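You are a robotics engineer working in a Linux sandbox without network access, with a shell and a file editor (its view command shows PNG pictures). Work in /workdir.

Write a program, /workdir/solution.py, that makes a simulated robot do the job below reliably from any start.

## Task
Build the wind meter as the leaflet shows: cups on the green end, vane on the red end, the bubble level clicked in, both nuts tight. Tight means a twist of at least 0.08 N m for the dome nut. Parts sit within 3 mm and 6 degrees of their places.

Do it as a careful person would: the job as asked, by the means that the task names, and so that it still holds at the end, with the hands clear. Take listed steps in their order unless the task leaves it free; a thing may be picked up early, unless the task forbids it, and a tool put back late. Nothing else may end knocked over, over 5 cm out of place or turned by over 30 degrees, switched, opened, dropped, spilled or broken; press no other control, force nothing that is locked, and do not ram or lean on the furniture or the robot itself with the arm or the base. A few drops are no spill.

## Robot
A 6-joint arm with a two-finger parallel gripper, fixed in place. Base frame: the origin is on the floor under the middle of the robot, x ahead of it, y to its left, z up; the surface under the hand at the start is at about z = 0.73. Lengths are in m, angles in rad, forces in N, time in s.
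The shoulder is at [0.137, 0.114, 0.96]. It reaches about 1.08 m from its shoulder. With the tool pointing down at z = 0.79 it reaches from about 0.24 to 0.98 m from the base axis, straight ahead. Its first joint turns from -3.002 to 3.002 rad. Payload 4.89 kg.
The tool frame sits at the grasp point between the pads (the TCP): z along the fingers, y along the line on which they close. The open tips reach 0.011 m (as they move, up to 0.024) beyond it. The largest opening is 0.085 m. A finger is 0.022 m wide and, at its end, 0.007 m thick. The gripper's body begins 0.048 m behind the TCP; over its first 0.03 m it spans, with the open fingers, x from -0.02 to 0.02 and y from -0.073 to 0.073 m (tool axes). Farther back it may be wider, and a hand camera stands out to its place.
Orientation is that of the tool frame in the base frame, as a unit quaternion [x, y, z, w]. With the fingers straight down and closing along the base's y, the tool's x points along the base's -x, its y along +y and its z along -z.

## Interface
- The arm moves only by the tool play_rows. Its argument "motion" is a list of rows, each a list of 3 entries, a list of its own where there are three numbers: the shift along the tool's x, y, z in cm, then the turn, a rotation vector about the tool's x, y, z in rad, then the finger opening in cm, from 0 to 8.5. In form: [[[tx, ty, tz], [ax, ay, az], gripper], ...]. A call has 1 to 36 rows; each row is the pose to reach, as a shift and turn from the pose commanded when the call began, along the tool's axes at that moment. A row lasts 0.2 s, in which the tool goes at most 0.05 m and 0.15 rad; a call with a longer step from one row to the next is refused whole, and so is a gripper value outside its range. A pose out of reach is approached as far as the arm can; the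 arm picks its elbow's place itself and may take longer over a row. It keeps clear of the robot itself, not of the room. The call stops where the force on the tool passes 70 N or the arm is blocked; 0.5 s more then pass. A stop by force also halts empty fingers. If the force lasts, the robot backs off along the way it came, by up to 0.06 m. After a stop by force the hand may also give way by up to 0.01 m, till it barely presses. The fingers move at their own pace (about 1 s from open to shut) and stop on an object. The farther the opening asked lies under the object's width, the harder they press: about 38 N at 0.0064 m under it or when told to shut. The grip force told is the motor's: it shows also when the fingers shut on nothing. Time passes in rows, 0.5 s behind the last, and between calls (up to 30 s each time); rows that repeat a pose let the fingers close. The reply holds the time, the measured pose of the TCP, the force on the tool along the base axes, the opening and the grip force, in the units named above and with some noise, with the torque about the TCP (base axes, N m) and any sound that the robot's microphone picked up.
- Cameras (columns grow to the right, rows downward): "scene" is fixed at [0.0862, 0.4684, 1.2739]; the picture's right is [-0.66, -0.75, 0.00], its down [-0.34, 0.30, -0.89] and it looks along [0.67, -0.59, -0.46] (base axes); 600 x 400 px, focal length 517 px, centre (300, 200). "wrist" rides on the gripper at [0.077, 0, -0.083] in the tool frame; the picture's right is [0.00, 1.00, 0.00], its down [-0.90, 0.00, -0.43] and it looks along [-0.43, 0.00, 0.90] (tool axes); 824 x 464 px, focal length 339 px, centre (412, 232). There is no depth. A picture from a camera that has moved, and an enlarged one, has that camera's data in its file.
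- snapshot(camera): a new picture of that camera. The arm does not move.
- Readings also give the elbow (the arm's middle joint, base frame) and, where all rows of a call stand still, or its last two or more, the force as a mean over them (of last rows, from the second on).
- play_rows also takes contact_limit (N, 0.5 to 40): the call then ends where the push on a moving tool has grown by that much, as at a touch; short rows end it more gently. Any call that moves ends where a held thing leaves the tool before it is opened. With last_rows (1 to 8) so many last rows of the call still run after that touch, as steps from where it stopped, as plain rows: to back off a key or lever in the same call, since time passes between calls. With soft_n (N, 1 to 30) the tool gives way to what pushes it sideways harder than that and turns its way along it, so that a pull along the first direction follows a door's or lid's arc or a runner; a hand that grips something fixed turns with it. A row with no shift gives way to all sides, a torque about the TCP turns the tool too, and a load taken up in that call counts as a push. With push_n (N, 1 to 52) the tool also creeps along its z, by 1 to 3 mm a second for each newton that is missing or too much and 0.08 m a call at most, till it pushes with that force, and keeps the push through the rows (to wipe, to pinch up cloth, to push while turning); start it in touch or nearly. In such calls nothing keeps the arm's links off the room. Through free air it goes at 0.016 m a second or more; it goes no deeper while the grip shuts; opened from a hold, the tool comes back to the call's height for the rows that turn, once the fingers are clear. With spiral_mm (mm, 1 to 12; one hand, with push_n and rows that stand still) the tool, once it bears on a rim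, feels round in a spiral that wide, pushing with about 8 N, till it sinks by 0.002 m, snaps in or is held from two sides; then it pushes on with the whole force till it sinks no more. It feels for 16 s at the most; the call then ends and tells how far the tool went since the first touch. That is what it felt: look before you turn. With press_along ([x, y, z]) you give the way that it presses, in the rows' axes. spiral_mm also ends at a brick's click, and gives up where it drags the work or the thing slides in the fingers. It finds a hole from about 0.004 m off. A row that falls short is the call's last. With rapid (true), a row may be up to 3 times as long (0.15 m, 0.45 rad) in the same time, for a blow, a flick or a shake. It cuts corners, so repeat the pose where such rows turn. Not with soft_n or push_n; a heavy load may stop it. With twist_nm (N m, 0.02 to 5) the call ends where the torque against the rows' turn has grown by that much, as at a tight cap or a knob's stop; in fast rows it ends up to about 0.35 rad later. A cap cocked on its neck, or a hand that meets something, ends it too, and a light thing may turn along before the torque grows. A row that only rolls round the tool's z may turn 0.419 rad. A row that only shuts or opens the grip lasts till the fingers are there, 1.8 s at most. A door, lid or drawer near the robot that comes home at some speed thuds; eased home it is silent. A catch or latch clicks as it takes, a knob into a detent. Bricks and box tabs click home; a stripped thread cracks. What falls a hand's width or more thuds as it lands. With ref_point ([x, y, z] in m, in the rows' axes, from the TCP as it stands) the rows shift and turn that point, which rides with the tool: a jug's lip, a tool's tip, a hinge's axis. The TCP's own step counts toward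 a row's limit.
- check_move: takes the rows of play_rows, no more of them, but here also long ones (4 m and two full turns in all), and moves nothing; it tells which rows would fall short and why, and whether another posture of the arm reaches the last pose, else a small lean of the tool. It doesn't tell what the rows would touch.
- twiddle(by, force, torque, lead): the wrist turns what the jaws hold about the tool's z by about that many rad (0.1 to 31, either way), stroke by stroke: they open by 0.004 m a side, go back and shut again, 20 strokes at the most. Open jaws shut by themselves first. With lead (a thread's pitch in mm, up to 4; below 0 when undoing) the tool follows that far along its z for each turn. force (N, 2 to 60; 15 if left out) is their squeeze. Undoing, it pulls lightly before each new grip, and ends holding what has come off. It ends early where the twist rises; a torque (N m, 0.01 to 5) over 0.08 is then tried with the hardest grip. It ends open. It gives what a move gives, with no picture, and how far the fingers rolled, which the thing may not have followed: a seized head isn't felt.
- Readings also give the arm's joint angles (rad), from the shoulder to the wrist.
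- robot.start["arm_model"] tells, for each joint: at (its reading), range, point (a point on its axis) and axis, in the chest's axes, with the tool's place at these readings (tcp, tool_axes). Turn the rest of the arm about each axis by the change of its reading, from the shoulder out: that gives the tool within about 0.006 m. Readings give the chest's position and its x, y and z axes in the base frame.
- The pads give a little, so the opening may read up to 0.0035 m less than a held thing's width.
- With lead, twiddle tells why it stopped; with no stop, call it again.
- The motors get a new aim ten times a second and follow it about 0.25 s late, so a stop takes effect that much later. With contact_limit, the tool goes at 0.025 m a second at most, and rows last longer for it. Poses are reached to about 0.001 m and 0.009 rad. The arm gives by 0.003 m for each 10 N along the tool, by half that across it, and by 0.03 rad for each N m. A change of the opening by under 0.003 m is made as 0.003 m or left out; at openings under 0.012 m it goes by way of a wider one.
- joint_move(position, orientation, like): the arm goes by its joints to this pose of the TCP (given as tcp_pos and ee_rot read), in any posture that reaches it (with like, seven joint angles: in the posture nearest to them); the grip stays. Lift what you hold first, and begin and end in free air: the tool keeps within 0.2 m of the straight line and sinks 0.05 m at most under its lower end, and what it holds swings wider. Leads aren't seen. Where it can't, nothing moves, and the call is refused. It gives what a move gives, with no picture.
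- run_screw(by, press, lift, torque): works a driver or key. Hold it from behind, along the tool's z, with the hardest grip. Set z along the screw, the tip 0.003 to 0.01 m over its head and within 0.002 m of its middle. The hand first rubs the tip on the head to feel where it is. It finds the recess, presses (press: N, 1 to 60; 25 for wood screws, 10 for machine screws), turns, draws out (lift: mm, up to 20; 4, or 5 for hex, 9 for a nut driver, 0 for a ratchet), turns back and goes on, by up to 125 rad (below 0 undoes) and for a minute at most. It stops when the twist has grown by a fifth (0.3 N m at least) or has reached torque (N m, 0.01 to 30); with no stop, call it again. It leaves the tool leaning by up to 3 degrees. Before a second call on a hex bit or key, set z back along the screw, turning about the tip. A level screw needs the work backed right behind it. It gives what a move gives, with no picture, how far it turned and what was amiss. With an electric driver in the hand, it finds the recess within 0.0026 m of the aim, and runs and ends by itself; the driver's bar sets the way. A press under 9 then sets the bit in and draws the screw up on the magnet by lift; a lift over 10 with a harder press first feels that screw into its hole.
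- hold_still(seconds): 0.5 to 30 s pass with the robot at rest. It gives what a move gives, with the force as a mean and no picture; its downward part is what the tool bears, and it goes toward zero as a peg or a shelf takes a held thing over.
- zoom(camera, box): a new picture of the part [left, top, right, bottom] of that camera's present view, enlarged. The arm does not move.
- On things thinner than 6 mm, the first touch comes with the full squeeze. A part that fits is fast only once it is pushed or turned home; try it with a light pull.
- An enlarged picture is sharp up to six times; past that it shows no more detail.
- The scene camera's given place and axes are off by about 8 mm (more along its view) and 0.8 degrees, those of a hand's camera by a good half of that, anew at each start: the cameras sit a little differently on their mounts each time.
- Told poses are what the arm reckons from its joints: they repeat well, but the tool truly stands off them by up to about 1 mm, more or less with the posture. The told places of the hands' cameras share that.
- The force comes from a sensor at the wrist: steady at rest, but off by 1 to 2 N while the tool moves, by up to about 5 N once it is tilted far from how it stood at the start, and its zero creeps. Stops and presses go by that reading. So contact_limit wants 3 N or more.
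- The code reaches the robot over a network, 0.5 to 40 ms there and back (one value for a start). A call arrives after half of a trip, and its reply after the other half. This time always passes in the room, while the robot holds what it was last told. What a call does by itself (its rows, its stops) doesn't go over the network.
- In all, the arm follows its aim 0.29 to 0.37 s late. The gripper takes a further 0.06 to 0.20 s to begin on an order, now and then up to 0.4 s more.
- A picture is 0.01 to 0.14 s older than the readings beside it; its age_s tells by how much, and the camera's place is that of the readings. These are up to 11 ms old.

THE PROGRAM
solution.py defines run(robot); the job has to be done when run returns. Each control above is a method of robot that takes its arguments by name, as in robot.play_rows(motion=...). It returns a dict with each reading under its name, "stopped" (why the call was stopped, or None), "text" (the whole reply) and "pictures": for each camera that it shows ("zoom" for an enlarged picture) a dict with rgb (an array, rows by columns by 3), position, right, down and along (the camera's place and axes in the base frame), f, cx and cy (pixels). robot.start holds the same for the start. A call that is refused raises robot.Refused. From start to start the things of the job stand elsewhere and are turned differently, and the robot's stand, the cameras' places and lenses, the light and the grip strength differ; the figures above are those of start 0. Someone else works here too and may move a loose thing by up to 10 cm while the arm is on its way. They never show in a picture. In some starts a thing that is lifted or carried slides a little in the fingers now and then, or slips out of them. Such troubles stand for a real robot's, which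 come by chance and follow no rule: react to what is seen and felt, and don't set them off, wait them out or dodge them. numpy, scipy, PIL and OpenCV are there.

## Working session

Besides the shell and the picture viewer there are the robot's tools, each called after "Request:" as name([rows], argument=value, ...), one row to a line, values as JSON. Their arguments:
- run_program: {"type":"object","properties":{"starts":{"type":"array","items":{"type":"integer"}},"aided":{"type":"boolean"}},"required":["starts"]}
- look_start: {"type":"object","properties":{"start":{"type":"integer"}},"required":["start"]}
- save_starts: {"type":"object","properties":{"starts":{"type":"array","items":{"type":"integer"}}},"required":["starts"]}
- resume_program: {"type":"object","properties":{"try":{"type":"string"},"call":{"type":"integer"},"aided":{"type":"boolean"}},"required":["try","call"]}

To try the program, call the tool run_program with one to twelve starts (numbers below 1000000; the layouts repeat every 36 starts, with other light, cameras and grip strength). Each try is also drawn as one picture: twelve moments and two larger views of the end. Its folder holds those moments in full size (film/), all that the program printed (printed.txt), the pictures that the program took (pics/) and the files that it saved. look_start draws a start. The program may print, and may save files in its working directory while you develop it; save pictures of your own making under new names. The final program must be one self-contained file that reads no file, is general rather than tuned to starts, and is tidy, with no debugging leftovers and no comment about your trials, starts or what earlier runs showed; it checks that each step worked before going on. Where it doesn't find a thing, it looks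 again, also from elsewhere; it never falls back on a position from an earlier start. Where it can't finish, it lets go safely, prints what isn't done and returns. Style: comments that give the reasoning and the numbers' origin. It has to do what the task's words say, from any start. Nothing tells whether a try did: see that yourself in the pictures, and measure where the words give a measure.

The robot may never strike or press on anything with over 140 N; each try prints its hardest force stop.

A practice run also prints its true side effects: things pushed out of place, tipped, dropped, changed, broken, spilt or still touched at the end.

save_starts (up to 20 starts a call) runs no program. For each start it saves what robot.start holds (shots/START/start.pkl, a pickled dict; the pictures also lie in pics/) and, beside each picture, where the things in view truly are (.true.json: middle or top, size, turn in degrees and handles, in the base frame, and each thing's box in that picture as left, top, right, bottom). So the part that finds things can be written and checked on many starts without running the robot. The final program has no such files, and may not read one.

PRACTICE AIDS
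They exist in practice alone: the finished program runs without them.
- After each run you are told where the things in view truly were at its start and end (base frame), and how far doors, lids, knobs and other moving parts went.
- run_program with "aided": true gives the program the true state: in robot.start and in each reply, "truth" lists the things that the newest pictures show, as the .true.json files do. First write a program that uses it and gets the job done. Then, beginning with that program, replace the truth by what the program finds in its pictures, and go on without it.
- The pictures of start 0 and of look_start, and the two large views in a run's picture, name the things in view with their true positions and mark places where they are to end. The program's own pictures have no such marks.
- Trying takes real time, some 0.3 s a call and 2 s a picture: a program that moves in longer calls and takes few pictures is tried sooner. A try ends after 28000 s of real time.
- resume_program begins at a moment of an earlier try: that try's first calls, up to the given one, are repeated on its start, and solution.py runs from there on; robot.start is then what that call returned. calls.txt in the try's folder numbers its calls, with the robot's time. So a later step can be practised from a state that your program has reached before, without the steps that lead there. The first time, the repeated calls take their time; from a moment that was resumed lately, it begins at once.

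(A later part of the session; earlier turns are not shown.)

```bash
cd /workdir/dev; wc -l p[1-9]*.py d_dev.py e7.py; cat mk.sh; cat e7.py; cat d_dev.py; cat p1_geo.py p2_kit.py
```

```text
   234 p1_geo.py
   112 p2_kit.py
   199 p3_see.py
   219 p4_arm.py
   278 p5_find.py
   274 p6_bench.py
   361 p7_hand.py
   640 p8_job.py
    16 p9_run.py
    85 d_dev.py
    19 e7.py
  2437 total
#!/bin/bash
cd /workdir/dev; cat p[0-9]*.py d_dev.py "$@" > ../solution.py; python -m pyflakes ../solution.py 2>/dev/null | head; python -m py_compile ../solution.py

def run(robot):
    spy=Spy(robot)
    if RESUME: job=resume_state(spy,RESUME)
    else: job=Job(spy); job.k=0
    steps=job.steps()
    try:
        while job.k<min(len(steps),LAST):
            print('##',job.k,steps[job.k][0],'call',spy.n,'t',spy.clock,'wall',round(time.monotonic()-T0)); job.arm.told=''; save_state(job)
            job.attempt(*steps[job.k][1:]); job.k+=1
        print('## done call',spy.n,'t',spy.clock); job.arm.told=''; save_state(job)
        job.look_at([job.cross_arm]+job.fitted,job.cross_arm.points,job.over(job.green),50*DEG,distance=.3)
    except Trouble as e: print('GAVE UP',e); _print('GAVE UP',job.k,e)
    except Cap: _print('CAP'); return
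    except Exception: print(traceback.format_exc()); _print('CRASH'); return
    try: job.withdraw()
    except Exception: print(traceback.format_exc())
LAST=20; MAXTROUBLE=5
RESUME='022_start8/state_150.pkl'


# ---- development harness ----
import pickle, time, os, re, traceback
np.set_printoptions(precision=2, suppress=True, linewidth=200)
def show(T): return np.r_[T[:3,3]*1e3,Rotation.from_matrix(T[:3,:3]).as_euler('ZYX',degrees=True)].round(1)
class Cap(BaseException): pass
MAXCALLS=1500; MAXWALL=4500; T0=time.monotonic()
class Spy:
    def __init__(s,r): s._r=r; s.start=r.start; s.Refused=r.Refused; s.n=0; s.clock=0
    def __getattr__(s,k):
        f=getattr(s._r,k)
        def g(**kw):
            if s.n>MAXCALLS or time.monotonic()-T0>MAXWALL: print('CAP REACHED'); raise Cap()
            s.n+=1; r=f(**kw); s.clock=r.get('clock',s.clock)
            extra=[l for l in r['text'].split('\n') if l.strip() and not re.match(r'\s*(clock|tcp_pos|ee_rot|ft_|grip_w|grasp_f|joint angles|elbow|chest|mean force|zoom|picture|joints allow)',l)]
            extra=[l for l in extra if not l.startswith('stops so far')]
            if extra and k!='zoom' and VERBOSE: print('      [%d %s]'%(s.n,k),re.sub('the force on the tool changed.*?tool got','CONTACT',' | '.join(extra))[:300])
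            return r
        return g
VERBOSE=True
_print=print; LOG=[]
def print(*a,**k):
    if not LOG: LOG.append(open('log.txt','w'))
    _print(*a,file=LOG[0],flush=True)
    if str(a[0]).startswith('Trouble'):
        TROUBLES[0]+=1
        if TROUBLES[0]>=MAXTROUBLE: raise Cap()
TROUBLES=[0]; MAXTROUBLE=99
TILES=[0]
def tile(label,views,shape,place,size=330):
    TILES[0]+=1; print('      tile',TILES[0],label)
    for i,v in enumerate(views):
        im=(255*(v.rgb/255.)**.65).astype(np.uint8); uv=v.project(apply(place,v.outline(shape,place,400)[0]))
        a=v.project(apply(place,shape.skin)); lo,hi=np.maximum(a.min(0),0),np.minimum(a.max(0),v.size); c=(lo+hi)/2; k=size/((hi-lo).max()*1.25+10)
        M=np.array([[-k,0,size/2+k*c[0]],[0,-k,size/2+k*c[1]]]); im=cv2.warpAffine(im,M,(size,size),flags=cv2.INTER_CUBIC)
        for x,y in np.round(uv@M[:,:2].T+M[:,2]).astype(int):
            if 0<=x<size and 0<=y<size: im[y,x]=(255,0,255)
        cv2.putText(im,'%d %s'%(TILES[0],label),(2,12),0,.42,(255,255,0)); cv2.imwrite('t%03d_%d.jpg'%(TILES[0],i),im[...,::-1],[1,93])

def dump_held(job,v,kind):
    pickle.dump(dict(png=cv2.imencode('.png',v.rgb)[1],told=v.told,camera=v.camera,hand=v.hand,opening=v.opening,focal=v.focal,centre=v.centre,
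        name=job.held.shape.name,place=job.held.place,down=job.down,kind=kind),open('held_%04d.pkl'%job.arm.robot.n,'wb'))
def save_state(job):
    """pickles the job without reference to its classes"""
    seen={}
    def enc(o):
        if isinstance(o,Shape): return ('#shape',o.name)
        if isinstance(o,Spy): return ('#robot',)
        if type(o).__name__ in globals() and type(o) is globals()[type(o).__name__] and hasattr(o,'__dict__'):
            if id(o) in seen: return ('#ref',id(o))
            seen[id(o)]=1; return ('#obj',id(o),type(o).__name__,{k:enc(v) for k,v in o.__dict__.items() if not callable(v) or isinstance(v,Spy)})
        if isinstance(o,list): return [enc(v) for v in o]
        if isinstance(o,tuple): return ('#tuple',[enc(v) for v in o])
        if isinstance(o,dict): return ('#dict',[(enc(k),enc(v)) for k,v in o.items()])
        return o
    pickle.dump(enc(job),open('state_%d.pkl'%job.arm.robot.n,'wb'))
def load_state(f,spy):
    seen={}; shapes={v.name:v for v in list(globals().values()) if isinstance(v,Shape)}
    def dec(o):
        if isinstance(o,list): return [dec(v) for v in o]
        if isinstance(o,tuple):
            if o[0]=='#shape': return shapes[o[1]]
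            if o[0]=='#robot': return spy
            if o[0]=='#ref': return seen[o[1]]
            if o[0]=='#tuple': return tuple(dec(v) for v in o[1])
            if o[0]=='#dict': return {dec(k):dec(v) for k,v in o[1]}
            x=seen[o[1]]=object.__new__(globals()[o[2]])
            for k,v in o[3].items(): setattr(x,k,dec(v))
            return x
        return o
    spy.n=int(re.findall(r'state_(\d+)',f)[0]); return dec(pickle.load(open(f,'rb')))
def resume_state(spy,pattern):
    import glob
    best=None
    for f in glob.glob('/workdir/runs/'+pattern):
        job=load_state(f,spy); d=length(job.arm.place[:3,3]-spy.start['tcp_pos'])
        if best is None or d<best[0]: best=(d,f)
    print('resumed',best); job=load_state(best[1],spy); Thing.score=1.0
    fresh=object.__new__(Job); Bench.__init__,old=(lambda *a:None),Bench.__init__; Job.__init__(fresh,spy); Bench.__init__=old
    for e,f in zip(job.ends,fresh.ends): e.heights=f.heights
    for o,f in [(job,fresh)]+list(zip(job.ends,fresh.ends)):
        for k,v in f.__dict__.items():
            if k not in o.__dict__: setattr(o,k,v)
    return job
import copy
import itertools

import cv2
import numpy as np
from scipy.optimize import least_squares
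from scipy.spatial import cKDTree
from scipy.spatial.transform import Rotation

MM = 0.001
DEG = np.pi / 180
X, Y, Z = np.eye(3)
SAME = np.eye(4)


class Trouble(Exception):
    """A step did not work out; the text says how."""


# ----------------------------------------------------------------------------------------
# Poses (4 x 4 matrices)
# ----------------------------------------------------------------------------------------

def length(v):
    return np.linalg.norm(v, axis=-1)


def unit(v):
    return v / np.maximum(length(v), 1e-12)[..., None]


def wrap(angle, period=2 * np.pi):
    return (angle + period / 2) % period - period / 2


def pose(axes=np.eye(3), origin=(0, 0, 0)):
    result = np.eye(4)
    result[:3, :3], result[:3, 3] = axes, origin
    return result


def shift(vector):
    return pose(origin=vector)


def turn(vector):
    return pose(cv2.Rodrigues(np.asarray(vector, float))[0])


def raised(place, height):
    return shift(height * Z) @ place


def turn_vector(place):
    return Rotation.from_matrix(place[:3, :3]).as_rotvec()


def inverse(place):
    return pose(place[:3, :3].T, -place[:3, 3] @ place[:3, :3])


def apply(place, points):
    return np.asarray(points) @ place[:3, :3].T + place[:3, 3]


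def heading(vector):
    return np.arctan2(vector[1], vector[0])


def level_way(angle):
    return np.array([np.cos(angle), np.sin(angle), 0])


def blend(first, last, share):
    """The pose that share of the way from first to last."""
    result = first @ turn(share * turn_vector(inverse(first) @ last))
    result[:3, 3] = first[:3, 3] + share * (last[:3, 3] - first[:3, 3])
    return result


def pointing_down(yaw, lean=0.0):
    """Fingers down and leaning toward yaw, with the camera on the side they lean away from."""
    return turn(yaw * Z) @ turn(-lean * Y) @ pose(np.diag([-1.0, 1, -1]))


# ----------------------------------------------------------------------------------------
# Shapes
# ----------------------------------------------------------------------------------------

def along_lines(starts, ends, spacing):
    """Evenly spread points on straight lines, with each line's direction."""
    starts, ends = np.asarray(starts, float), np.asarray(ends, float)
    counts = np.ceil(length(ends - starts) / spacing).astype(int)
    line = np.repeat(np.arange(len(counts)), counts)
    share = np.concatenate([(np.arange(n) + 0.5) / max(n, 1) for n in counts])
    return starts[line] + share[:, None] * (ends - starts)[line], unit(ends - starts)[line]


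def along_circle(radius, height, spacing):
    angle = np.linspace(0, 2 * np.pi, max(8, int(2 * np.pi * radius / spacing)), endpoint=False)
    cos, sin = np.cos(angle), np.sin(angle)
    return np.c_[radius * cos, radius * sin, height + 0 * cos], np.c_[-sin, cos, 0 * cos]


def joined(pairs):
    return tuple(np.concatenate(column) for column in zip(*pairs))


class Solid:
    """An outline (mm, anticlockwise) spun about z or, given a thickness, drawn out along y."""

    GRID = 0.1 * MM

    def __init__(self, outline, thickness=None, place=SAME, rings=(), squares=()):
        self.outline = np.array(outline, float) * MM
        self.half = thickness and thickness * MM / 2
        self.place = place
        sides = unit(np.roll(self.outline, -1, 0) - self.outline)
        bends = np.arccos(np.clip((sides * np.roll(sides, 1, 0)).sum(1), -1, 1))
        self.corners = self.outline[bends > 25 * DEG]
        # A sharp corner shows all round, as do the given rings (radius, height), which are
        # printed on the solid. A blunt one shows only where it forms the silhouette.
        self.rings = [c for c in self.outline[bends > 55 * DEG] if c[0] > 0] + [np.array(r) * MM for r in rings]
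        self.blunt = [(self.outline[k], sides[[k - 1, k]]) for k in np.flatnonzero((bends > 25 * DEG) & (bends <= 55 * DEG))]
        self.squares = squares      # the mouths of sockets
        # The inside is kept as a bitmap, pared by 0.2 mm so that no edge hides itself.
        self.low = self.outline.min(0) - 5 * self.GRID
        cells = np.round((self.outline - self.low) / self.GRID).astype(np.int32)
        if not self.half:
            cells[self.outline[:, 0] == 0, 0] = 0
        bitmap = cv2.fillPoly(np.zeros(cells.max(0)[::-1] + 6, np.uint8), [cells], 1)
        self.bitmap = cv2.erode(bitmap, np.ones((5, 5))) > 0

    def holds(self, points):
        x, y, z = np.moveaxis(apply(inverse(self.place), points), -1, 0)
        across = x if self.half else np.hypot(x, y)
        rows, columns = self.bitmap.shape
        inside = self.bitmap[np.clip((z - self.low[1]) / self.GRID + 0.5, 0, rows - 1).astype(int),
                             np.clip((across - self.low[0]) / self.GRID + 0.5, 0, columns - 1).astype(int)]
        return inside & (np.abs(y) < self.half - 0.2 * MM) if self.half else inside

    def edges(self, eye, spacing):
        """Points and directions of all lines that may show in a picture taken from eye."""
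        flat, way = along_lines(self.outline, np.roll(self.outline, -1, 0), spacing)
        if self.half:
            found = [(np.insert(flat, 1, y, 1), np.insert(way, 1, 0, 1)) for y in (-self.half, self.half)]
            found.append(along_lines(*(np.insert(self.corners, 1, y, 1) for y in (-self.half, self.half)), spacing))
        else:
            found = [along_circle(*ring, spacing) for ring in self.rings]
            found += [along_lines(s, np.roll(s, -1, 0), spacing) for s in self.squares]
            eye = apply(inverse(self.place), eye)
            found += self.horizons(eye, flat, way)
            for (radius, height), sides in self.blunt:
                points, ways = along_circle(radius, height, spacing)
                facing = [(np.cross(ways, Z) * up - Z * out) * (eye - points) for out, up in sides]
                keep = facing[0].sum(1) * facing[1].sum(1) < 0
                found.append((points[keep], ways[keep]))
        points, ways = joined(found)
        return apply(self.place, points), ways @ self.place[:3, :3].T

    @staticmethod
    def horizons(eye, flat, way):
        """Where the line of sight grazes the spun surface, left and right."""
        (radius, height), (outward, upward) = flat.T, (way[:, 1], -way[:, 0])
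        cos = radius - upward * (eye[2] - height) / np.where(outward > 0.01, outward, 1e-9)
        cos /= max(np.hypot(eye[0], eye[1]), 1e-9)
        keep = (np.abs(cos) < 1) & (outward > 0.01)
        found = []
        for side in (-1, 1):
            angle = heading(eye) + side * np.arccos(cos[keep])
            spoke = np.c_[np.cos(angle), np.sin(angle), 0 * angle]
            points = spoke * radius[keep, None] + Z * height[keep, None]
            normals = spoke * outward[keep, None] + Z * upward[keep, None]
            found.append((points, unit(np.cross(normals, eye - points))))
        return found

    def skin(self, spacing):
        """Points all over the surface."""
        flat = np.r_[self.outline, along_lines(self.outline, np.roll(self.outline, -1, 0), spacing)[0]]
        if self.half:
            cells = np.argwhere(self.bitmap[::round(spacing / self.GRID), ::round(spacing / self.GRID)])
            face = self.low + cells[:, ::-1] * spacing
            layers = np.linspace(-self.half, self.half, int(2 * self.half / spacing) + 2)
            found = [np.insert(flat, 1, y, 1) for y in layers] + [np.insert(face, 1, y, 1) for y in layers[[0, -1]]]
        else:
            found = [along_circle(*ring, spacing)[0] for ring in flat]
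        points = apply(self.place, np.concatenate(found))
        return points[np.unique(np.round(points * 2 / spacing), axis=0, return_index=True)[1]]


class Shape:
    """A rigid thing made of solids."""

    def __init__(self, name, *solids, spacing=3 * MM):
        self.name, self.solids = name, solids
        self.skin = np.concatenate([solid.skin(spacing) for solid in solids])
        self.low, self.high = self.skin.min(0), self.skin.max(0)
        self.middle = (self.low + self.high) / 2
        self.size = length(self.high - self.low)

    def holds(self, points):
        return np.any([solid.holds(points) for solid in self.solids], 0)

    def edges(self, eye, spacing):
        """The edges that the shape does not hide from eye itself."""
        points, ways = joined([solid.edges(eye, spacing) for solid in self.solids])
        steps = np.r_[0, np.geomspace(0.3 * MM, 8 * MM, 14), np.arange(9 * MM, min(self.size, 0.1), 1.2 * MM)]
        hidden = self.holds(points[:, None] + steps[:, None] * unit(eye - points)[:, None]).any(1)
        return points[~hidden], ways[~hidden]


def assembled(name, members):
    """One shape made of several, each with its place."""
    solids = []
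    for shape, place in members:
        for solid in map(copy.copy, shape.solids):
            solid.place = place @ solid.place
            solids.append(solid)
    return Shape(name, *solids)


def block(x_from, x_to, z_from, z_to, thickness, place=SAME):
    return Solid([(x_from, z_from), (x_to, z_from), (x_to, z_to), (x_from, z_to)], thickness, place)


def drum(radius, z_from, z_to, place=SAME):
    return Solid([(0, z_from), (radius, z_from), (radius, z_to), (0, z_to)], place=place)


def arc(radius, z_middle, from_degrees, to_degrees):
    angles = np.linspace(from_degrees, to_degrees, 31) * DEG
    return list(zip(np.round(radius * np.cos(angles), 6), z_middle + radius * np.sin(angles)))


# ----------------------------------------------------------------------------------------
# The kit. Sizes are in mm, measured in enlarged pictures of the hand camera. A round part
# has its origin in the middle of its underside. A part with a peg has it where peg and stem
# cross, with x along the stem and the peg down.
# ----------------------------------------------------------------------------------------

BORE = 3.3                  # radius of every bore; the shafts have 3.0
SOCKET_RADIUS = 13.4 * MM   # from a hub's axis to the middle of a socket
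HUB_FACE = 16 * MM          # the face with the sockets
HUB_HEIGHT = 22 * MM
STEM_HALF = 3 * MM          # stems are 6 mm square and rest on the hub's face
PEG_WIDTH = 8 * MM          # along the stem
PEG_DEPTH = 11 * MM         # how far a peg goes into its socket
BOWL = np.array([56, 3, 0]) * MM   # middle of a cup's rim
HALF_SPAN = 115 * MM        # from the middle of the cross arm to a shaft
BEAM_TOP = 50 * MM
THREAD_PITCH = 1 * MM       # M6


def sensor(name):
    return Shape(name, Solid([(BORE, 0), (13.5, 0), (13.5, 8.5), (BORE, 8.5)], rings=[(13.5, 6.9)]))


def housing(name, top):
    return Shape(name, Solid([(15, 0), (19, 0), (19, 13), (13.5, 21), (13.5, top - 0.8), (12.7, top),
                              (10.3, top), (9.8, top - 0.6), (9.8, top - 3), (BORE, top - 3),
                              (BORE, 12), (15, 12)], rings=[(10.1, top)]))


def hub(name, sockets):
    """Each socket is given by its direction in degrees and its width."""
    mouths = [apply(turn(angle * DEG * Z) @ shift([SOCKET_RADIUS, 0, HUB_FACE]),
                    np.array([(-1, -1, 0), (1, -1, 0), (1, 1, 0), (-1, 1, 0)]) * (8.6, width, 0) * MM / 2)
              for angle, width in sockets]
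    return Shape(name, Solid([(BORE, 0), (21, 0), (21, 15.4), (20.4, 16), (7.5, 16), (7.5, 22), (BORE, 22)],
                             rings=[(20.7, 15.7)], squares=mouths))


def peg(width):
    return Solid([(-2.8, -14.4), (2.8, -14.4), (4, -13.2), (4, 3), (-4, 3), (-4, -13.2)], width)


def shaft(top, place=SAME):
    return Solid([(0, top - 25), (3, top - 25), (3, top - 2), (2, top), (0, top)], place=place)


LEVEL = Shape("bubble level", Solid([(0, 0), (9.9, 0), (9.9, 11.3), (9.2, 12), (0, 12)],
                                    rings=[(3.95, 12), (3.55, 12), (2.3, 12)]))
SPEED_SENSOR = sensor("speed sensor")
DIRECTION_SENSOR = sensor("direction sensor")
TALL_HOUSING = housing("tall housing", 50)
SHORT_HOUSING = housing("short housing", 28)
SEAL_RINGS = [(7.9, 6), (5.05, 6)]
BEARING = Shape("ball bearing", Solid([(BORE, 0), (9.4, 0), (9.4, 5.6), (8.9, 6), (BORE, 6)], rings=SEAL_RINGS))
CUP_HUB = hub("cup hub", [(0, 8.6), (120, 8.6), (240, 8.6)])
VANE_HUB = hub("vane hub", [(0, 6.6), (180, 11.6)])
NUT = Shape("dome nut", Solid([(3, 0), (12, 0), (12, 10.7)] + arc(13.2, 4.8, 29, 90) + [(0, 12), (3, 12)]))
CUP = Shape("wind cup", peg(8), block(4, 37, -2.8, 2.8, 5.6),
            Solid(arc(20, 0, -90, 0) + arc(18.7, 0, 0, -90), place=shift(BOWL) @ turn(-90 * DEG * X)))
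TAIL = Shape("vane tail", peg(11), block(4, 50, -3, 3, 6),
             Solid([(35, -3), (60, -11.3), (98, -11.3), (100, -10.3), (100.7, -8.5), (104.3, 46.5), (103.5, 49),
                    (101, 50.3), (83.5, 50.3), (81.5, 49.5), (35, 3)], 2))
POINTER = Shape("vane pointer", peg(6), block(4, 26, -3, 3, 6),
                Solid([(0, 26), (4.5, 26), (7, 29.3), (7, 42), (4.5, 51.5), (1.5, 57.7), (0, 57.7)],
                      place=turn(90 * DEG * Y)))

# The cross arm has its origin under the middle of its foot and x toward the red end.
GREEN, RED = shift(-HALF_SPAN * X), shift(HALF_SPAN * X)
SEAT = Solid([(10.5, 50), (12.3, 50), (12.3, 53.8), (10.5, 53.8)])
CROSS_ARM = Shape("cross arm", drum(50, 0, 13), drum(13, 13, 36.5), block(-115, 115, 36.5, 50, 28), SEAT,
                  drum(19.1, 33.5, 50.4, GREEN), drum(3, 50.4, 110.6, GREEN), shaft(135.6, GREEN),
                  drum(19.1, 33.5, 50.4, RED), drum(3, 50.4, 88.6, RED), shaft(113.6, RED))
SHAFT_TIP = Shape("shaft", shaft(0))
LEVEL_SEAT = Shape("seat of the level", SEAT)

# What holds the parts at the start. A rack has its origin on the mat under a socket of its
# rail, with x the way the stems point.
BEARING_STAND = Shape("bearing stand", drum(14.5, 0, 3.5), drum(5.5, 3.5, 11))
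CUP_RACK = Shape("cup rack", block(-21, 70, 0, 5, 156), block(-13, 13, 5, 23, 156))
VANE_RACK = Shape("vane rack", block(-21, 78, 0, 5, 110), block(-13, 13, 5, 23, 110))
# An A3 board that leans back by 28 degrees; taking it as steeper errs on the safe side.
LEAFLET = Shape("leaflet", block(0, 3, 0, 305, 425, turn(25 * DEG * Y)), spacing=8 * MM)
MAT_TOP, TABLE_TOP = 0.738, 0.730
MAT_HALF = np.array([0.18, 0.41])


# ----------------------------------------------------------------------------------------
# The hand, as boxes in the tool frame
# ----------------------------------------------------------------------------------------

PAD_HALF = 11 * MM


def tip_reach(opening):
    """How far the tips stand beyond the TCP. They swing on 57 mm links, from 24 mm to 11 mm."""
    return 11 * MM + 57 * MM * (np.sqrt(1 - (opening / 2 / (57 * MM) - 0.103) ** 2) - 0.767)


def hand_boxes(opening):
    """Lower and upper corners: pad, pad holder, knuckle and links of each finger, then the rest."""
    side, tip = opening / 2 / MM, tip_reach(opening) / MM
    finger = [((-11, side, tip - 38), (11, side + 7, tip)),
              ((-8, side + 7, tip - 38), (8, side + 14, tip - 3)),
              ((-14, side, tip - 58), (14, side + 32, tip - 36)),
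              ((-20, min(side, 12 + side / 3), -48), (20, min(side + 48, 73), tip - 50))]
    mirrored = [((a[0], -b[1], a[2]), (b[0], -a[1], b[2])) for a, b in finger]
    rest = [((-20, -73, -95), (20, 73, -48)), ((-40, -42, -190), (40, 42, -92)),
            ((-56, -20, -128), (-30, 20, -78)), ((38, -16, -128), (100, 16, -80)),
            ((-65, -65, -305), (65, 65, -180))]
    return np.array(finger + mirrored + rest).transpose(1, 0, 2) * MM
```

```bash
cd /workdir/dev; cat p3_see.py p4_arm.py
```

```text
# ----------------------------------------------------------------------------------------
# Pictures, and fitting shapes to their edges
# ----------------------------------------------------------------------------------------

FAINT = 5.0     # a step in shade of this size counts as half an edge; the grain stays under it


def told_camera(picture):
    axes = np.array([picture["right"], picture["down"], picture["along"]]).T
    return pose(Rotation.from_matrix(axes).as_matrix(), picture["position"])


class View:
    """A picture with the camera's pose and, for the hand camera, the hand's."""

    def __init__(self, picture, correction=SAME, hand=None, opening=0.0):
        self.rgb = np.asarray(picture["rgb"])
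        self.told = told_camera(picture)
        self.camera = self.told @ correction
        self.hand, self.opening = hand, opening
        self.covers = []    # things that may hide a piece of what is looked at
        self.focal = picture["f"]
        self.centre = np.array([picture["cx"], picture["cy"]]) - 0.5
        self.size = np.array(self.rgb.shape[1::-1])
        # The square root spreads the dark shades, where the black parts have their edges.
        self.shades = cv2.GaussianBlur(16 * np.sqrt(self.rgb.astype(np.float32) + 6), (0, 0), 0.8)

    @property
    def eye(self):
        return self.camera[:3, 3]

    def project(self, points):
        local = apply(inverse(self.camera), points)
        return self.centre + self.focal * local[..., :2] / np.maximum(local[..., 2:], 1e-3)

    def on_plane(self, pixels, height):
        slopes = (np.asarray(pixels, float) - self.centre) / self.focal
        rays = np.concatenate([slopes, np.ones_like(slopes[..., :1])], -1) @ self.camera[:3, :3].T
        return self.eye + rays * (height - self.eye[2]) / np.minimum(rays[..., 2:], -1e-6)

    def pixel_size(self, point):
        return length(point - self.eye) / self.focal

    def shows(self, points):
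        """Which points lie in the frame and not behind the hand or a cover."""
        pixels = self.project(points)
        shown = ((pixels > 4) & (pixels < self.size - 5)).all(-1)
        if self.hand is not None:
            low, high = hand_boxes(self.opening)[:, :9]
            eye, ends = apply(inverse(self.hand), self.eye), apply(inverse(self.hand), points)
            ray = (ends - eye)[..., None, :] + 1e-9
            first, second = (low - 0.5 * MM - eye) / ray, (high + 0.5 * MM - eye) / ray
            enters, leaves = np.minimum(first, second).max(-1), np.maximum(first, second).min(-1)
            shown &= ~((enters < leaves) & (enters < 1) & (leaves > 0)).any(-1)
        for thing in self.covers:
            line = points[..., None, :] + np.arange(4)[:, None] * 5 * MM * unit(self.eye - points)[..., None, :]
            shown &= ~thing.shape.holds(apply(inverse(thing.place), line)).any(-1)
        return shown

    def outline(self, shape, place, most=500):
        """The edges of a shape that this view shows, in the shape's frame."""
        spacing = max(5 * self.pixel_size(place[:3, 3]), shape.size / 120)
        points, ways = shape.edges(apply(inverse(place), self.eye), spacing)
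        keep = np.flatnonzero(self.shows(apply(place, points)))
        # Lines that run toward the camera crowd together; one point for each spot is enough.
        spots = np.round(self.project(apply(place, points[keep])) * self.pixel_size(place[:3, 3]) / (0.6 * spacing))
        keep = keep[np.sort(np.unique(spots, axis=0, return_index=True)[1])]
        keep = keep[np.linspace(0, len(keep) - 1, min(most, len(keep))).astype(int)]
        return points[keep], ways[keep]

    def steps_across(self, points, ways, reach):
        """Look reach pixels to both sides of each point; gives where the shade steps, and how much."""
        pixels = self.project(points)
        along = unit(self.project(points + 0.1 * MM * ways) - pixels)
        normal = np.c_[along[:, 1], -along[:, 0]]
        offsets = np.arange(-reach - 2, reach + 3.0)
        grid = (pixels[:, None, None] + offsets[:, None, None] * normal[:, None, None]
                + np.linspace(-3, 3, 5)[:, None] * along[:, None, None])
        shades = cv2.remap(self.shades, grid.reshape(len(points), -1, 2).astype(np.float32), None,
                           cv2.INTER_LINEAR, borderMode=cv2.BORDER_REPLICATE)
        shades = shades.reshape(len(points), len(offsets), 5, 3).mean(2)
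        step = length(shades[:, 2:] - shades[:, :-2]) / np.sqrt(3)
        before, here, after = step[:, :-2], step[:, 1:-1], step[:, 2:]
        peak = (here >= before) & (here > after)
        vertex = 0.5 * (before - after) / np.minimum(before - 2 * here + after, -1e-6)
        return pixels, normal, offsets[2:-2] + peak * vertex, peak * here

    def edge_maps(self, shrink):
        """For eight directions, how much each spot of the shrunk picture looks like such an edge."""
        small = cv2.resize(self.shades, None, fx=1 / shrink, fy=1 / shrink, interpolation=cv2.INTER_AREA)
        right, down = (cv2.Sobel(small, cv2.CV_32F, *d) / 4 for d in ((1, 0), (0, 1)))
        steps = np.array([length(down * np.cos(a) - right * np.sin(a)) / np.sqrt(3)
                          for a in np.arange(8) * np.pi / 8], np.float32)
        steps = np.maximum(steps - np.roll(steps, 4, 0), 0)
        return np.pad(steps / (steps + 3 * FAINT), ((0, 0), (1, 1), (1, 1)))


def rate_places(views, shape, places, grain, like=None):
    """How well the shape's edges lie on edges at each of many places, which are grain apart."""
    like = places[len(places) // 2] if like is None else like
    places = np.asarray(places)
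    total = np.zeros(len(places))
    for view in views:
        points, ways = view.outline(shape, like, most=160)
        if len(points) < 8:
            continue
        shrink = max(1.0, grain / view.pixel_size(like[:3, 3]))
        maps = view.edge_maps(shrink)
        for first in range(0, len(places), 2000):
            some = places[first:first + 2000]
            pixels, ahead = (view.project(p @ some[:, :3, :3].transpose(0, 2, 1) + some[:, None, :3, 3])
                             for p in (points, points + 0.1 * MM * ways))
            way = np.arctan2(*np.moveaxis(ahead - pixels, -1, 0)[::-1])
            cell = np.clip((pixels + 0.5) / shrink + 1, 0, np.array(maps.shape[:0:-1]) - 1).astype(int)
            found = maps[np.round(way * 8 / np.pi).astype(int) % 8, cell[..., 1], cell[..., 0]]
            total[first:first + 2000] += found.mean(1) / len(views)
    return total


def spread(place, *ranges):
    """All places made by moving along (or, with an angle, about) the given axes of a place.

    Each range is (move, axis, reach, step), move being shift or turn.
    """
    places = place[None]
    for move, axis, reach, step in ranges:
        count = round(reach / step)
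        moves = np.array([move(axis * step * k) for k in range(-count, count + 1)])
        places = (places[:, None] @ moves[None]).reshape(-1, 4, 4)
    return places


def fit(views, shape, place, slack, reach=1.2 * MM, expected=None):
    """Pull a shape's edges onto the edges in the views; gives its place and the share that met one.

    slack is the spread of the place about the expected one: three shifts and three turns in
    the shape's frame. Each edge point is drawn to all steps of shade near it, the nearer and
    stronger the more, and "near" narrows from round to round.
    """
    expected = place if expected is None else expected
    stiffness = np.diag(1 / np.square(slack))
    met = 0.0
    for near in (reach, reach / 2.5, reach / 5):
        seen = []
        for view in views:
            points, ways = view.outline(shape, place)
            if len(points) >= 8:
                pixel = view.pixel_size(place[:3, 3])
                pixels = int(np.clip(near / pixel, 3, 30))
                seen.append((view, points, pixel, pixels)
                            + view.steps_across(apply(place, points), ways @ place[:3, :3].T, pixels))
        if not seen:
            return place, 0.0
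        for narrowing in np.geomspace(2, 5, 5):
            away = inverse(expected) @ place
            matrix, pull, shares = stiffness.copy(), -stiffness @ np.r_[away[:3, 3], turn_vector(away)], []
            for view, points, pixel, pixels, start, normal, offset, step in seen:
                world = apply(place, points)
                now = view.project(world)
                miss = offset - ((now - start) * normal).sum(1)[:, None]
                strength = step ** 2 / (step ** 2 + FAINT ** 2)
                draw = strength * np.sqrt(step / FAINT) * np.exp(-0.5 * (miss / max(0.7, pixels / narrowing)) ** 2)
                drawn = draw.sum(1)
                slope = np.stack([((view.project(world + 0.01 * MM * axis) - now) * normal).sum(1)
                                  for axis in place[:3, :3].T], 1) / (0.01 * MM)
                slope = np.c_[slope, np.cross(points, slope)]
                # Errors of neighbouring points are alike, so a view counts as 30 readings,
                # each good to half a pixel or, where that is finer, to the model's 0.1 mm.
                weight = drawn / (drawn + 0.2) * 30 / len(points) / max(0.5, 0.1 * MM / pixel) ** 2
                matrix += (slope.T * weight) @ slope
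                pull += (slope.T * weight) @ ((draw * miss).sum(1) / (drawn + 1e-9))
                shares.append((strength * (np.abs(miss) < max(1.0, 0.25 * MM / pixel))).max(1))
            change = np.linalg.solve(matrix, pull)
            place = place @ shift(change[:3]) @ turn(change[3:])
            met = np.concatenate(shares).mean()
    return place, met


def search(views, shape, place, slack):
    """Like fit, from farther off: scatter places, keep the best and scatter anew round them."""
    dice, pivot = np.random.default_rng(0), shift(shape.middle)
    mean, scatter, best = np.zeros(6), np.diag(np.square(slack)), place
    for grain in np.geomspace(max(slack[:3].max() / 2, 0.5 * MM), 0.5 * MM, 7):
        steps = dice.multivariate_normal(mean, scatter, 2000)
        moves = np.tile(SAME, (len(steps), 1, 1))
        moves[:, :3, :3], moves[:, :3, 3] = Rotation.from_rotvec(steps[:, 3:]).as_matrix(), steps[:, :3]
        places = place @ pivot @ moves @ inverse(pivot)
        # Where the views leave a choice, the place nearest to the expected one wins.
        rates = rate_places(views, shape, places, grain, best) - 0.002 * np.square(steps / slack).sum(1)
        order = np.argsort(-rates)[:100]
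        mean, scatter, best = steps[order].mean(0), 1.3 * np.cov(steps[order].T), places[order[0]]
    return fit(views, shape, best, slack, expected=place)


def slack(shifts, turns):
    """A spread for fit, from mm and degrees."""
    return np.r_[np.broadcast_to(shifts, 3) * MM, np.broadcast_to(turns, 3) * DEG]


# ----------------------------------------------------------------------------------------
# The arm and the hand camera
# ----------------------------------------------------------------------------------------

ROW_SHIFT, ROW_TURN, ROWS = 0.045, 0.13, 36     # a little under the limits of play_rows
STIFFNESS = 2.2 / MM    # with which the tool presses, in N for each m that its aim lies deeper


class Arm:
    """Moves by absolute poses, and works out beforehand which of them the arm reaches."""

    def __init__(self, robot):
        self.robot = robot
        model = robot.start["arm_model"]
        real = [k for k, axis in enumerate(model["axis"]) if np.any(axis)]
        self.real, self.limits = real, np.array(model["range"])[real]
        base, shoulder, elbow, wrist, bend, _ = np.array(model["point"])[real]
        sideways, outward = np.array(model["axis"])[real][[1, 4]]
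        self.base = base + robot.start["chest position"]
        self.upper_arm, self.forearm = (length(v - (v @ sideways) * sideways) for v in (elbow - shoulder, wrist - elbow))
        self.side_step = (bend - base) @ sideways
        self.wrist_step = abs((model["tcp"] - bend) @ outward)
        self.hand_length = (model["tcp"] - bend) @ np.array(model["tool_axes"][2])
        self.offset = np.zeros(3)
        self.told = ""      # the replies since it was last cleared, with the sounds heard
        self.note(robot.start)
        self.aim = self.place.copy()
        self.opening = min(self.width, 85 * MM)
        self.loaded = False     # whether a part is meant to be between the fingers

    def note(self, reply):
        self.place = pose(Rotation.from_quat(reply["ee_rot"]).as_matrix(), reply["tcp_pos"] + self.offset)
        self.joints = np.array(reply["joint angles"])[self.real]
        self.force = np.array(reply.get("mean force", reply["ft_force"]))
        self.width = reply["grip_width"]
        self.told += reply["text"]
        return reply["stopped"]

    def agree_with(self, hand):
        """The told places of tool and camera differ by up to 1 mm, with the posture.

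        Things are measured by the camera, so each picture's word on the hand is taken.
        """
        change = shift(hand[:3, 3] - self.place[:3, 3])
        self.offset, self.place, self.aim = apply(change, self.offset), change @ self.place, change @ self.aim

    @property
    def flipped(self):
        return self.joints[4] < 0

    @property
    def holding(self):
        return self.width > self.opening + 2 * MM

    def solve(self, place, flipped=False):
        """Joint angles for a pose, elbow up, or None if it is out of easy reach."""
        tool_x, _, tool_z, tcp = place[:3].T
        centre = tcp - self.hand_length * tool_z - self.base
        if length(centre[:2]) < 0.28:
            return None
        swing = heading(centre) - np.arcsin(self.side_step / length(centre[:2]))
        out, side = level_way(swing), level_way(swing + np.pi / 2)
        bend = np.arccos(np.clip(tool_z @ side, -1, 1)) * (-1 if flipped else 1)
        if abs(np.sin(bend)) < 0.35:    # near this stretch the wrist would spin round
            return None
        pitch = np.arctan2(-(tool_z @ out) / np.sin(bend), -tool_z[2] / np.sin(bend))
        link = np.cos(pitch) * out - np.sin(pitch) * Z
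        roll = np.arctan2(tool_x @ np.cross(link, tool_z), -tool_x @ link)
        wrist = centre - self.wrist_step * link
        cos = (((wrist @ out) ** 2 + wrist[2] ** 2 - self.upper_arm ** 2 - self.forearm ** 2)
               / (2 * self.upper_arm * self.forearm))
        if not -1 < cos < np.cos(0.22):     # 5 mm short of the stretched arm
            return None
        elbow = np.arccos(cos)
        shoulder = np.arctan2(wrist @ out, wrist[2]) - np.arctan2(self.forearm * np.sin(elbow),
                                                                 self.upper_arm + self.forearm * cos)
        middle = self.limits[3].mean()
        joints = np.array([wrap(swing), shoulder, elbow, middle + wrap(shoulder + elbow - pitch - middle), bend, roll])
        return joints if ((joints > self.limits[:, 0] + 0.15) & (joints < self.limits[:, 1] - 0.15)).all() else None

    def forward(self, joints):
        """The tool's pose at these joint angles, and points along the wrist and the forearm."""
        swing, shoulder, elbow, wrist_turn, bend, roll = joints
        out, side = level_way(swing), level_way(swing + np.pi / 2)
        upper, fore = (np.sin(angle) * out + np.cos(angle) * Z for angle in (shoulder, shoulder + elbow))
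        end = self.base + self.upper_arm * upper + self.forearm * fore
        wrist = end + self.side_step * side
        pitch = shoulder + elbow - wrist_turn
        link = np.cos(pitch) * out - np.sin(pitch) * Z
        tool_z = np.cos(bend) * side + np.sin(bend) * np.cross(side, link)
        tool_x = -np.cos(roll) * link + np.sin(roll) * np.cross(link, tool_z)
        place = pose(np.array([tool_x, np.cross(tool_z, tool_x), tool_z]).T,
                     wrist + self.wrist_step * link + self.hand_length * tool_z)
        return place, np.array([wrist, (wrist + end) / 2, end, end - 0.08 * fore, end - 0.16 * fore])

    def bearing(self, point):
        """The yaw in which the hand leans straight away from the shoulder."""
        away = (point - self.base)[:2]
        return heading(away) - np.arcsin(min(1, self.side_step / length(away)))

    def move(self, *places, opening=None, step=ROW_SHIFT, rest=0, **options):
        """Go through the places on straight lines. Gives the reason if the robot stopped."""
        if opening is not None:
            self.opening = float(np.clip(opening, 0, 85 * MM))
        path, last = [], self.aim
        for place in places or [self.aim]:
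            between = inverse(last) @ place
            count = int(max(length(between[:3, 3]) / step, length(turn_vector(between)) / ROW_TURN) + 0.999)
            path += [blend(last, place, (k + 1) / max(count, 1)) for k in range(max(count, 1))]
            last = place
        path += [last] * rest
        while path:
            # A call ends before its turn nears half a circle, where rotation vectors jump.
            moves = [inverse(self.aim) @ place for place in path[:ROWS]]
            moves = list(itertools.takewhile(lambda m: length(turn_vector(m)) < 2.8, moves))
            rows = [[(100 * m[:3, 3]).tolist(), turn_vector(m).tolist(), 100 * self.opening] for m in moves]
            stopped = self.note(self.robot.play_rows(motion=rows, **options))
            if stopped:
                self.aim = self.place.copy() if "measured one" in stopped else self.nearest([self.aim] + path[:len(rows)])
                if self.loaded and "left the tool" in stopped:
                    raise Trouble("the part slipped out of the fingers")
                return stopped
            self.aim, path = path[len(rows) - 1], path[len(rows):]
        return None

    def nearest(self, path):
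        """The pose on a path that the tool has got to."""
        fine = [blend(a, b, share) for a, b in zip(path, path[1:]) for share in np.linspace(0, 1, 21)]
        miss = [inverse(place) @ self.place for place in fine]
        best = fine[np.argmin([length(m[:3, 3]) + 0.03 * length(turn_vector(m)) for m in miss])].copy()
        way = unit(path[-1][:3, 3] - path[0][:3, 3])
        best[:3, 3] += way * ((self.place[:3, 3] - best[:3, 3]) @ way)
        return best

    def settle(self, place, close=0.75 * MM):
        """In free air: go to a pose, and take up any drift between this aim and the robot's own.

        The arm takes its aim in steps of 0.9 mm and 9 mrad, so a smaller miss tells nothing.
        """
        if not np.array_equal(place, self.aim):
            self.move(place, rest=2)
        for _ in range(2):
            miss = inverse(place) @ self.place
            if length(miss[:3, 3]) < close and length(turn_vector(miss)) < close / (80 * MM):
                break
            self.aim = blend(self.aim, self.place, 0.6 if length(miss[:3, 3]) < 2 * MM else 1)
            self.move(place, rest=2)

    def grip(self, opening):
        self.move(opening=opening, rest=2)
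        return self.width

    def feel(self, way, limit=4.0, step=1 * MM):
        """Go along a way until the push has grown by limit; True at such a touch.

        A stop takes a third of a second, in which 1 mm rows add about 4 N.
        """
        return self.move(shift(way) @ self.aim, step=step, contact_limit=limit) is not None

    def swing(self, place, joints):
        """Change between the two postures of the wrist, which no straight move can."""
        like = np.zeros(7)
        like[self.real] = joints
        stopped = self.note(self.robot.joint_move(position=place[:3, 3].tolist(), like=like.tolist(),
                                                  orientation=Rotation.from_matrix(place[:3, :3]).as_quat().tolist()))
        self.aim = self.place.copy()
        return stopped

    def twiddle(self, angle, torque):
        """Screw on what is between the fingers. Gives how far they rolled, and why they stopped."""
        reply = self.robot.twiddle(by=angle, force=15, torque=torque, lead=THREAD_PITCH / MM)
        stopped = self.note(reply)
        self.aim, self.opening = self.place.copy(), self.width
        return reply["fingers rolled"], stopped


class Eye:
    """The hand camera. Its true place on the hand is found once, by calibrate."""

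    def __init__(self, arm):
        self.arm = arm
        picture = arm.robot.start["pictures"]["wrist"]
        self.mount = inverse(arm.place) @ told_camera(picture)
        self.focal, self.size = picture["f"], np.array(picture["rgb"].shape[1::-1])
        self.correction = SAME

    def zoom(self, box):
        picture = self.arm.robot.zoom(camera="wrist", box=[int(round(edge)) for edge in box])["pictures"]["zoom"]
        hand = told_camera(picture) @ inverse(self.mount)
        self.arm.agree_with(hand)
        return View(picture, self.correction, hand, self.arm.width)

    def look(self, points, border=6 * MM):
        """An enlarged picture that takes in the points; six times is as sharp as it gets."""
        local = apply(inverse(self.arm.place @ self.mount @ self.correction), np.reshape(points, (-1, 3)))
        pixels = self.size / 2 + self.focal * local[:, :2] / np.maximum(local[:, 2:], 0.02)
        low, high = pixels.min(0), pixels.max(0)
        needed = high - low + 2 * border * self.focal / max(local[:, 2].min(), 0.02)
        half = self.size / 2 * np.clip((needed / self.size).max(), 1 / 6, 1)
        middle = np.clip((low + high) / 2, half, self.size - half)
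        return self.zoom(np.r_[middle - half, middle + half])

    def centre_on_tool(self, hands):
        """Take out of the mount that part of the offsets, at these hands, which turns with the tool."""
        matrix = np.vstack([np.c_[hand[:3, :2], np.eye(3)] for hand, _ in hands])
        print("   mount", np.linalg.lstsq(matrix, np.concatenate([offset for _, offset in hands]), rcond=None)[0] / MM)    #DEV
        self.mount[:2, 3] += np.linalg.lstsq(matrix, np.concatenate([offset for _, offset in hands]), rcond=None)[0][:2]

    def stand(self, point, distance, hand, off_axis, aside=0.0):
        """The hand, moved to where the camera sees a point off_axis from the tool's z, toward the fingers."""
        ray = unit(np.array([-np.tan(off_axis), np.tan(aside), 1]))
        return shift(point - apply(hand, self.mount[:3, 3] + distance * ray)) @ hand

    def takes_in(self, hand, points):
        """Whether the points lie between the picture's upper edge and the fingertips."""
        x, y, z = (apply(inverse(hand), points) - self.mount[:3, 3]).T
        return ((-x > np.tan(-6 * DEG) * z) & (-x < np.tan(30 * DEG) * z) & (np.abs(y) < 0.9 * z)).all()
```

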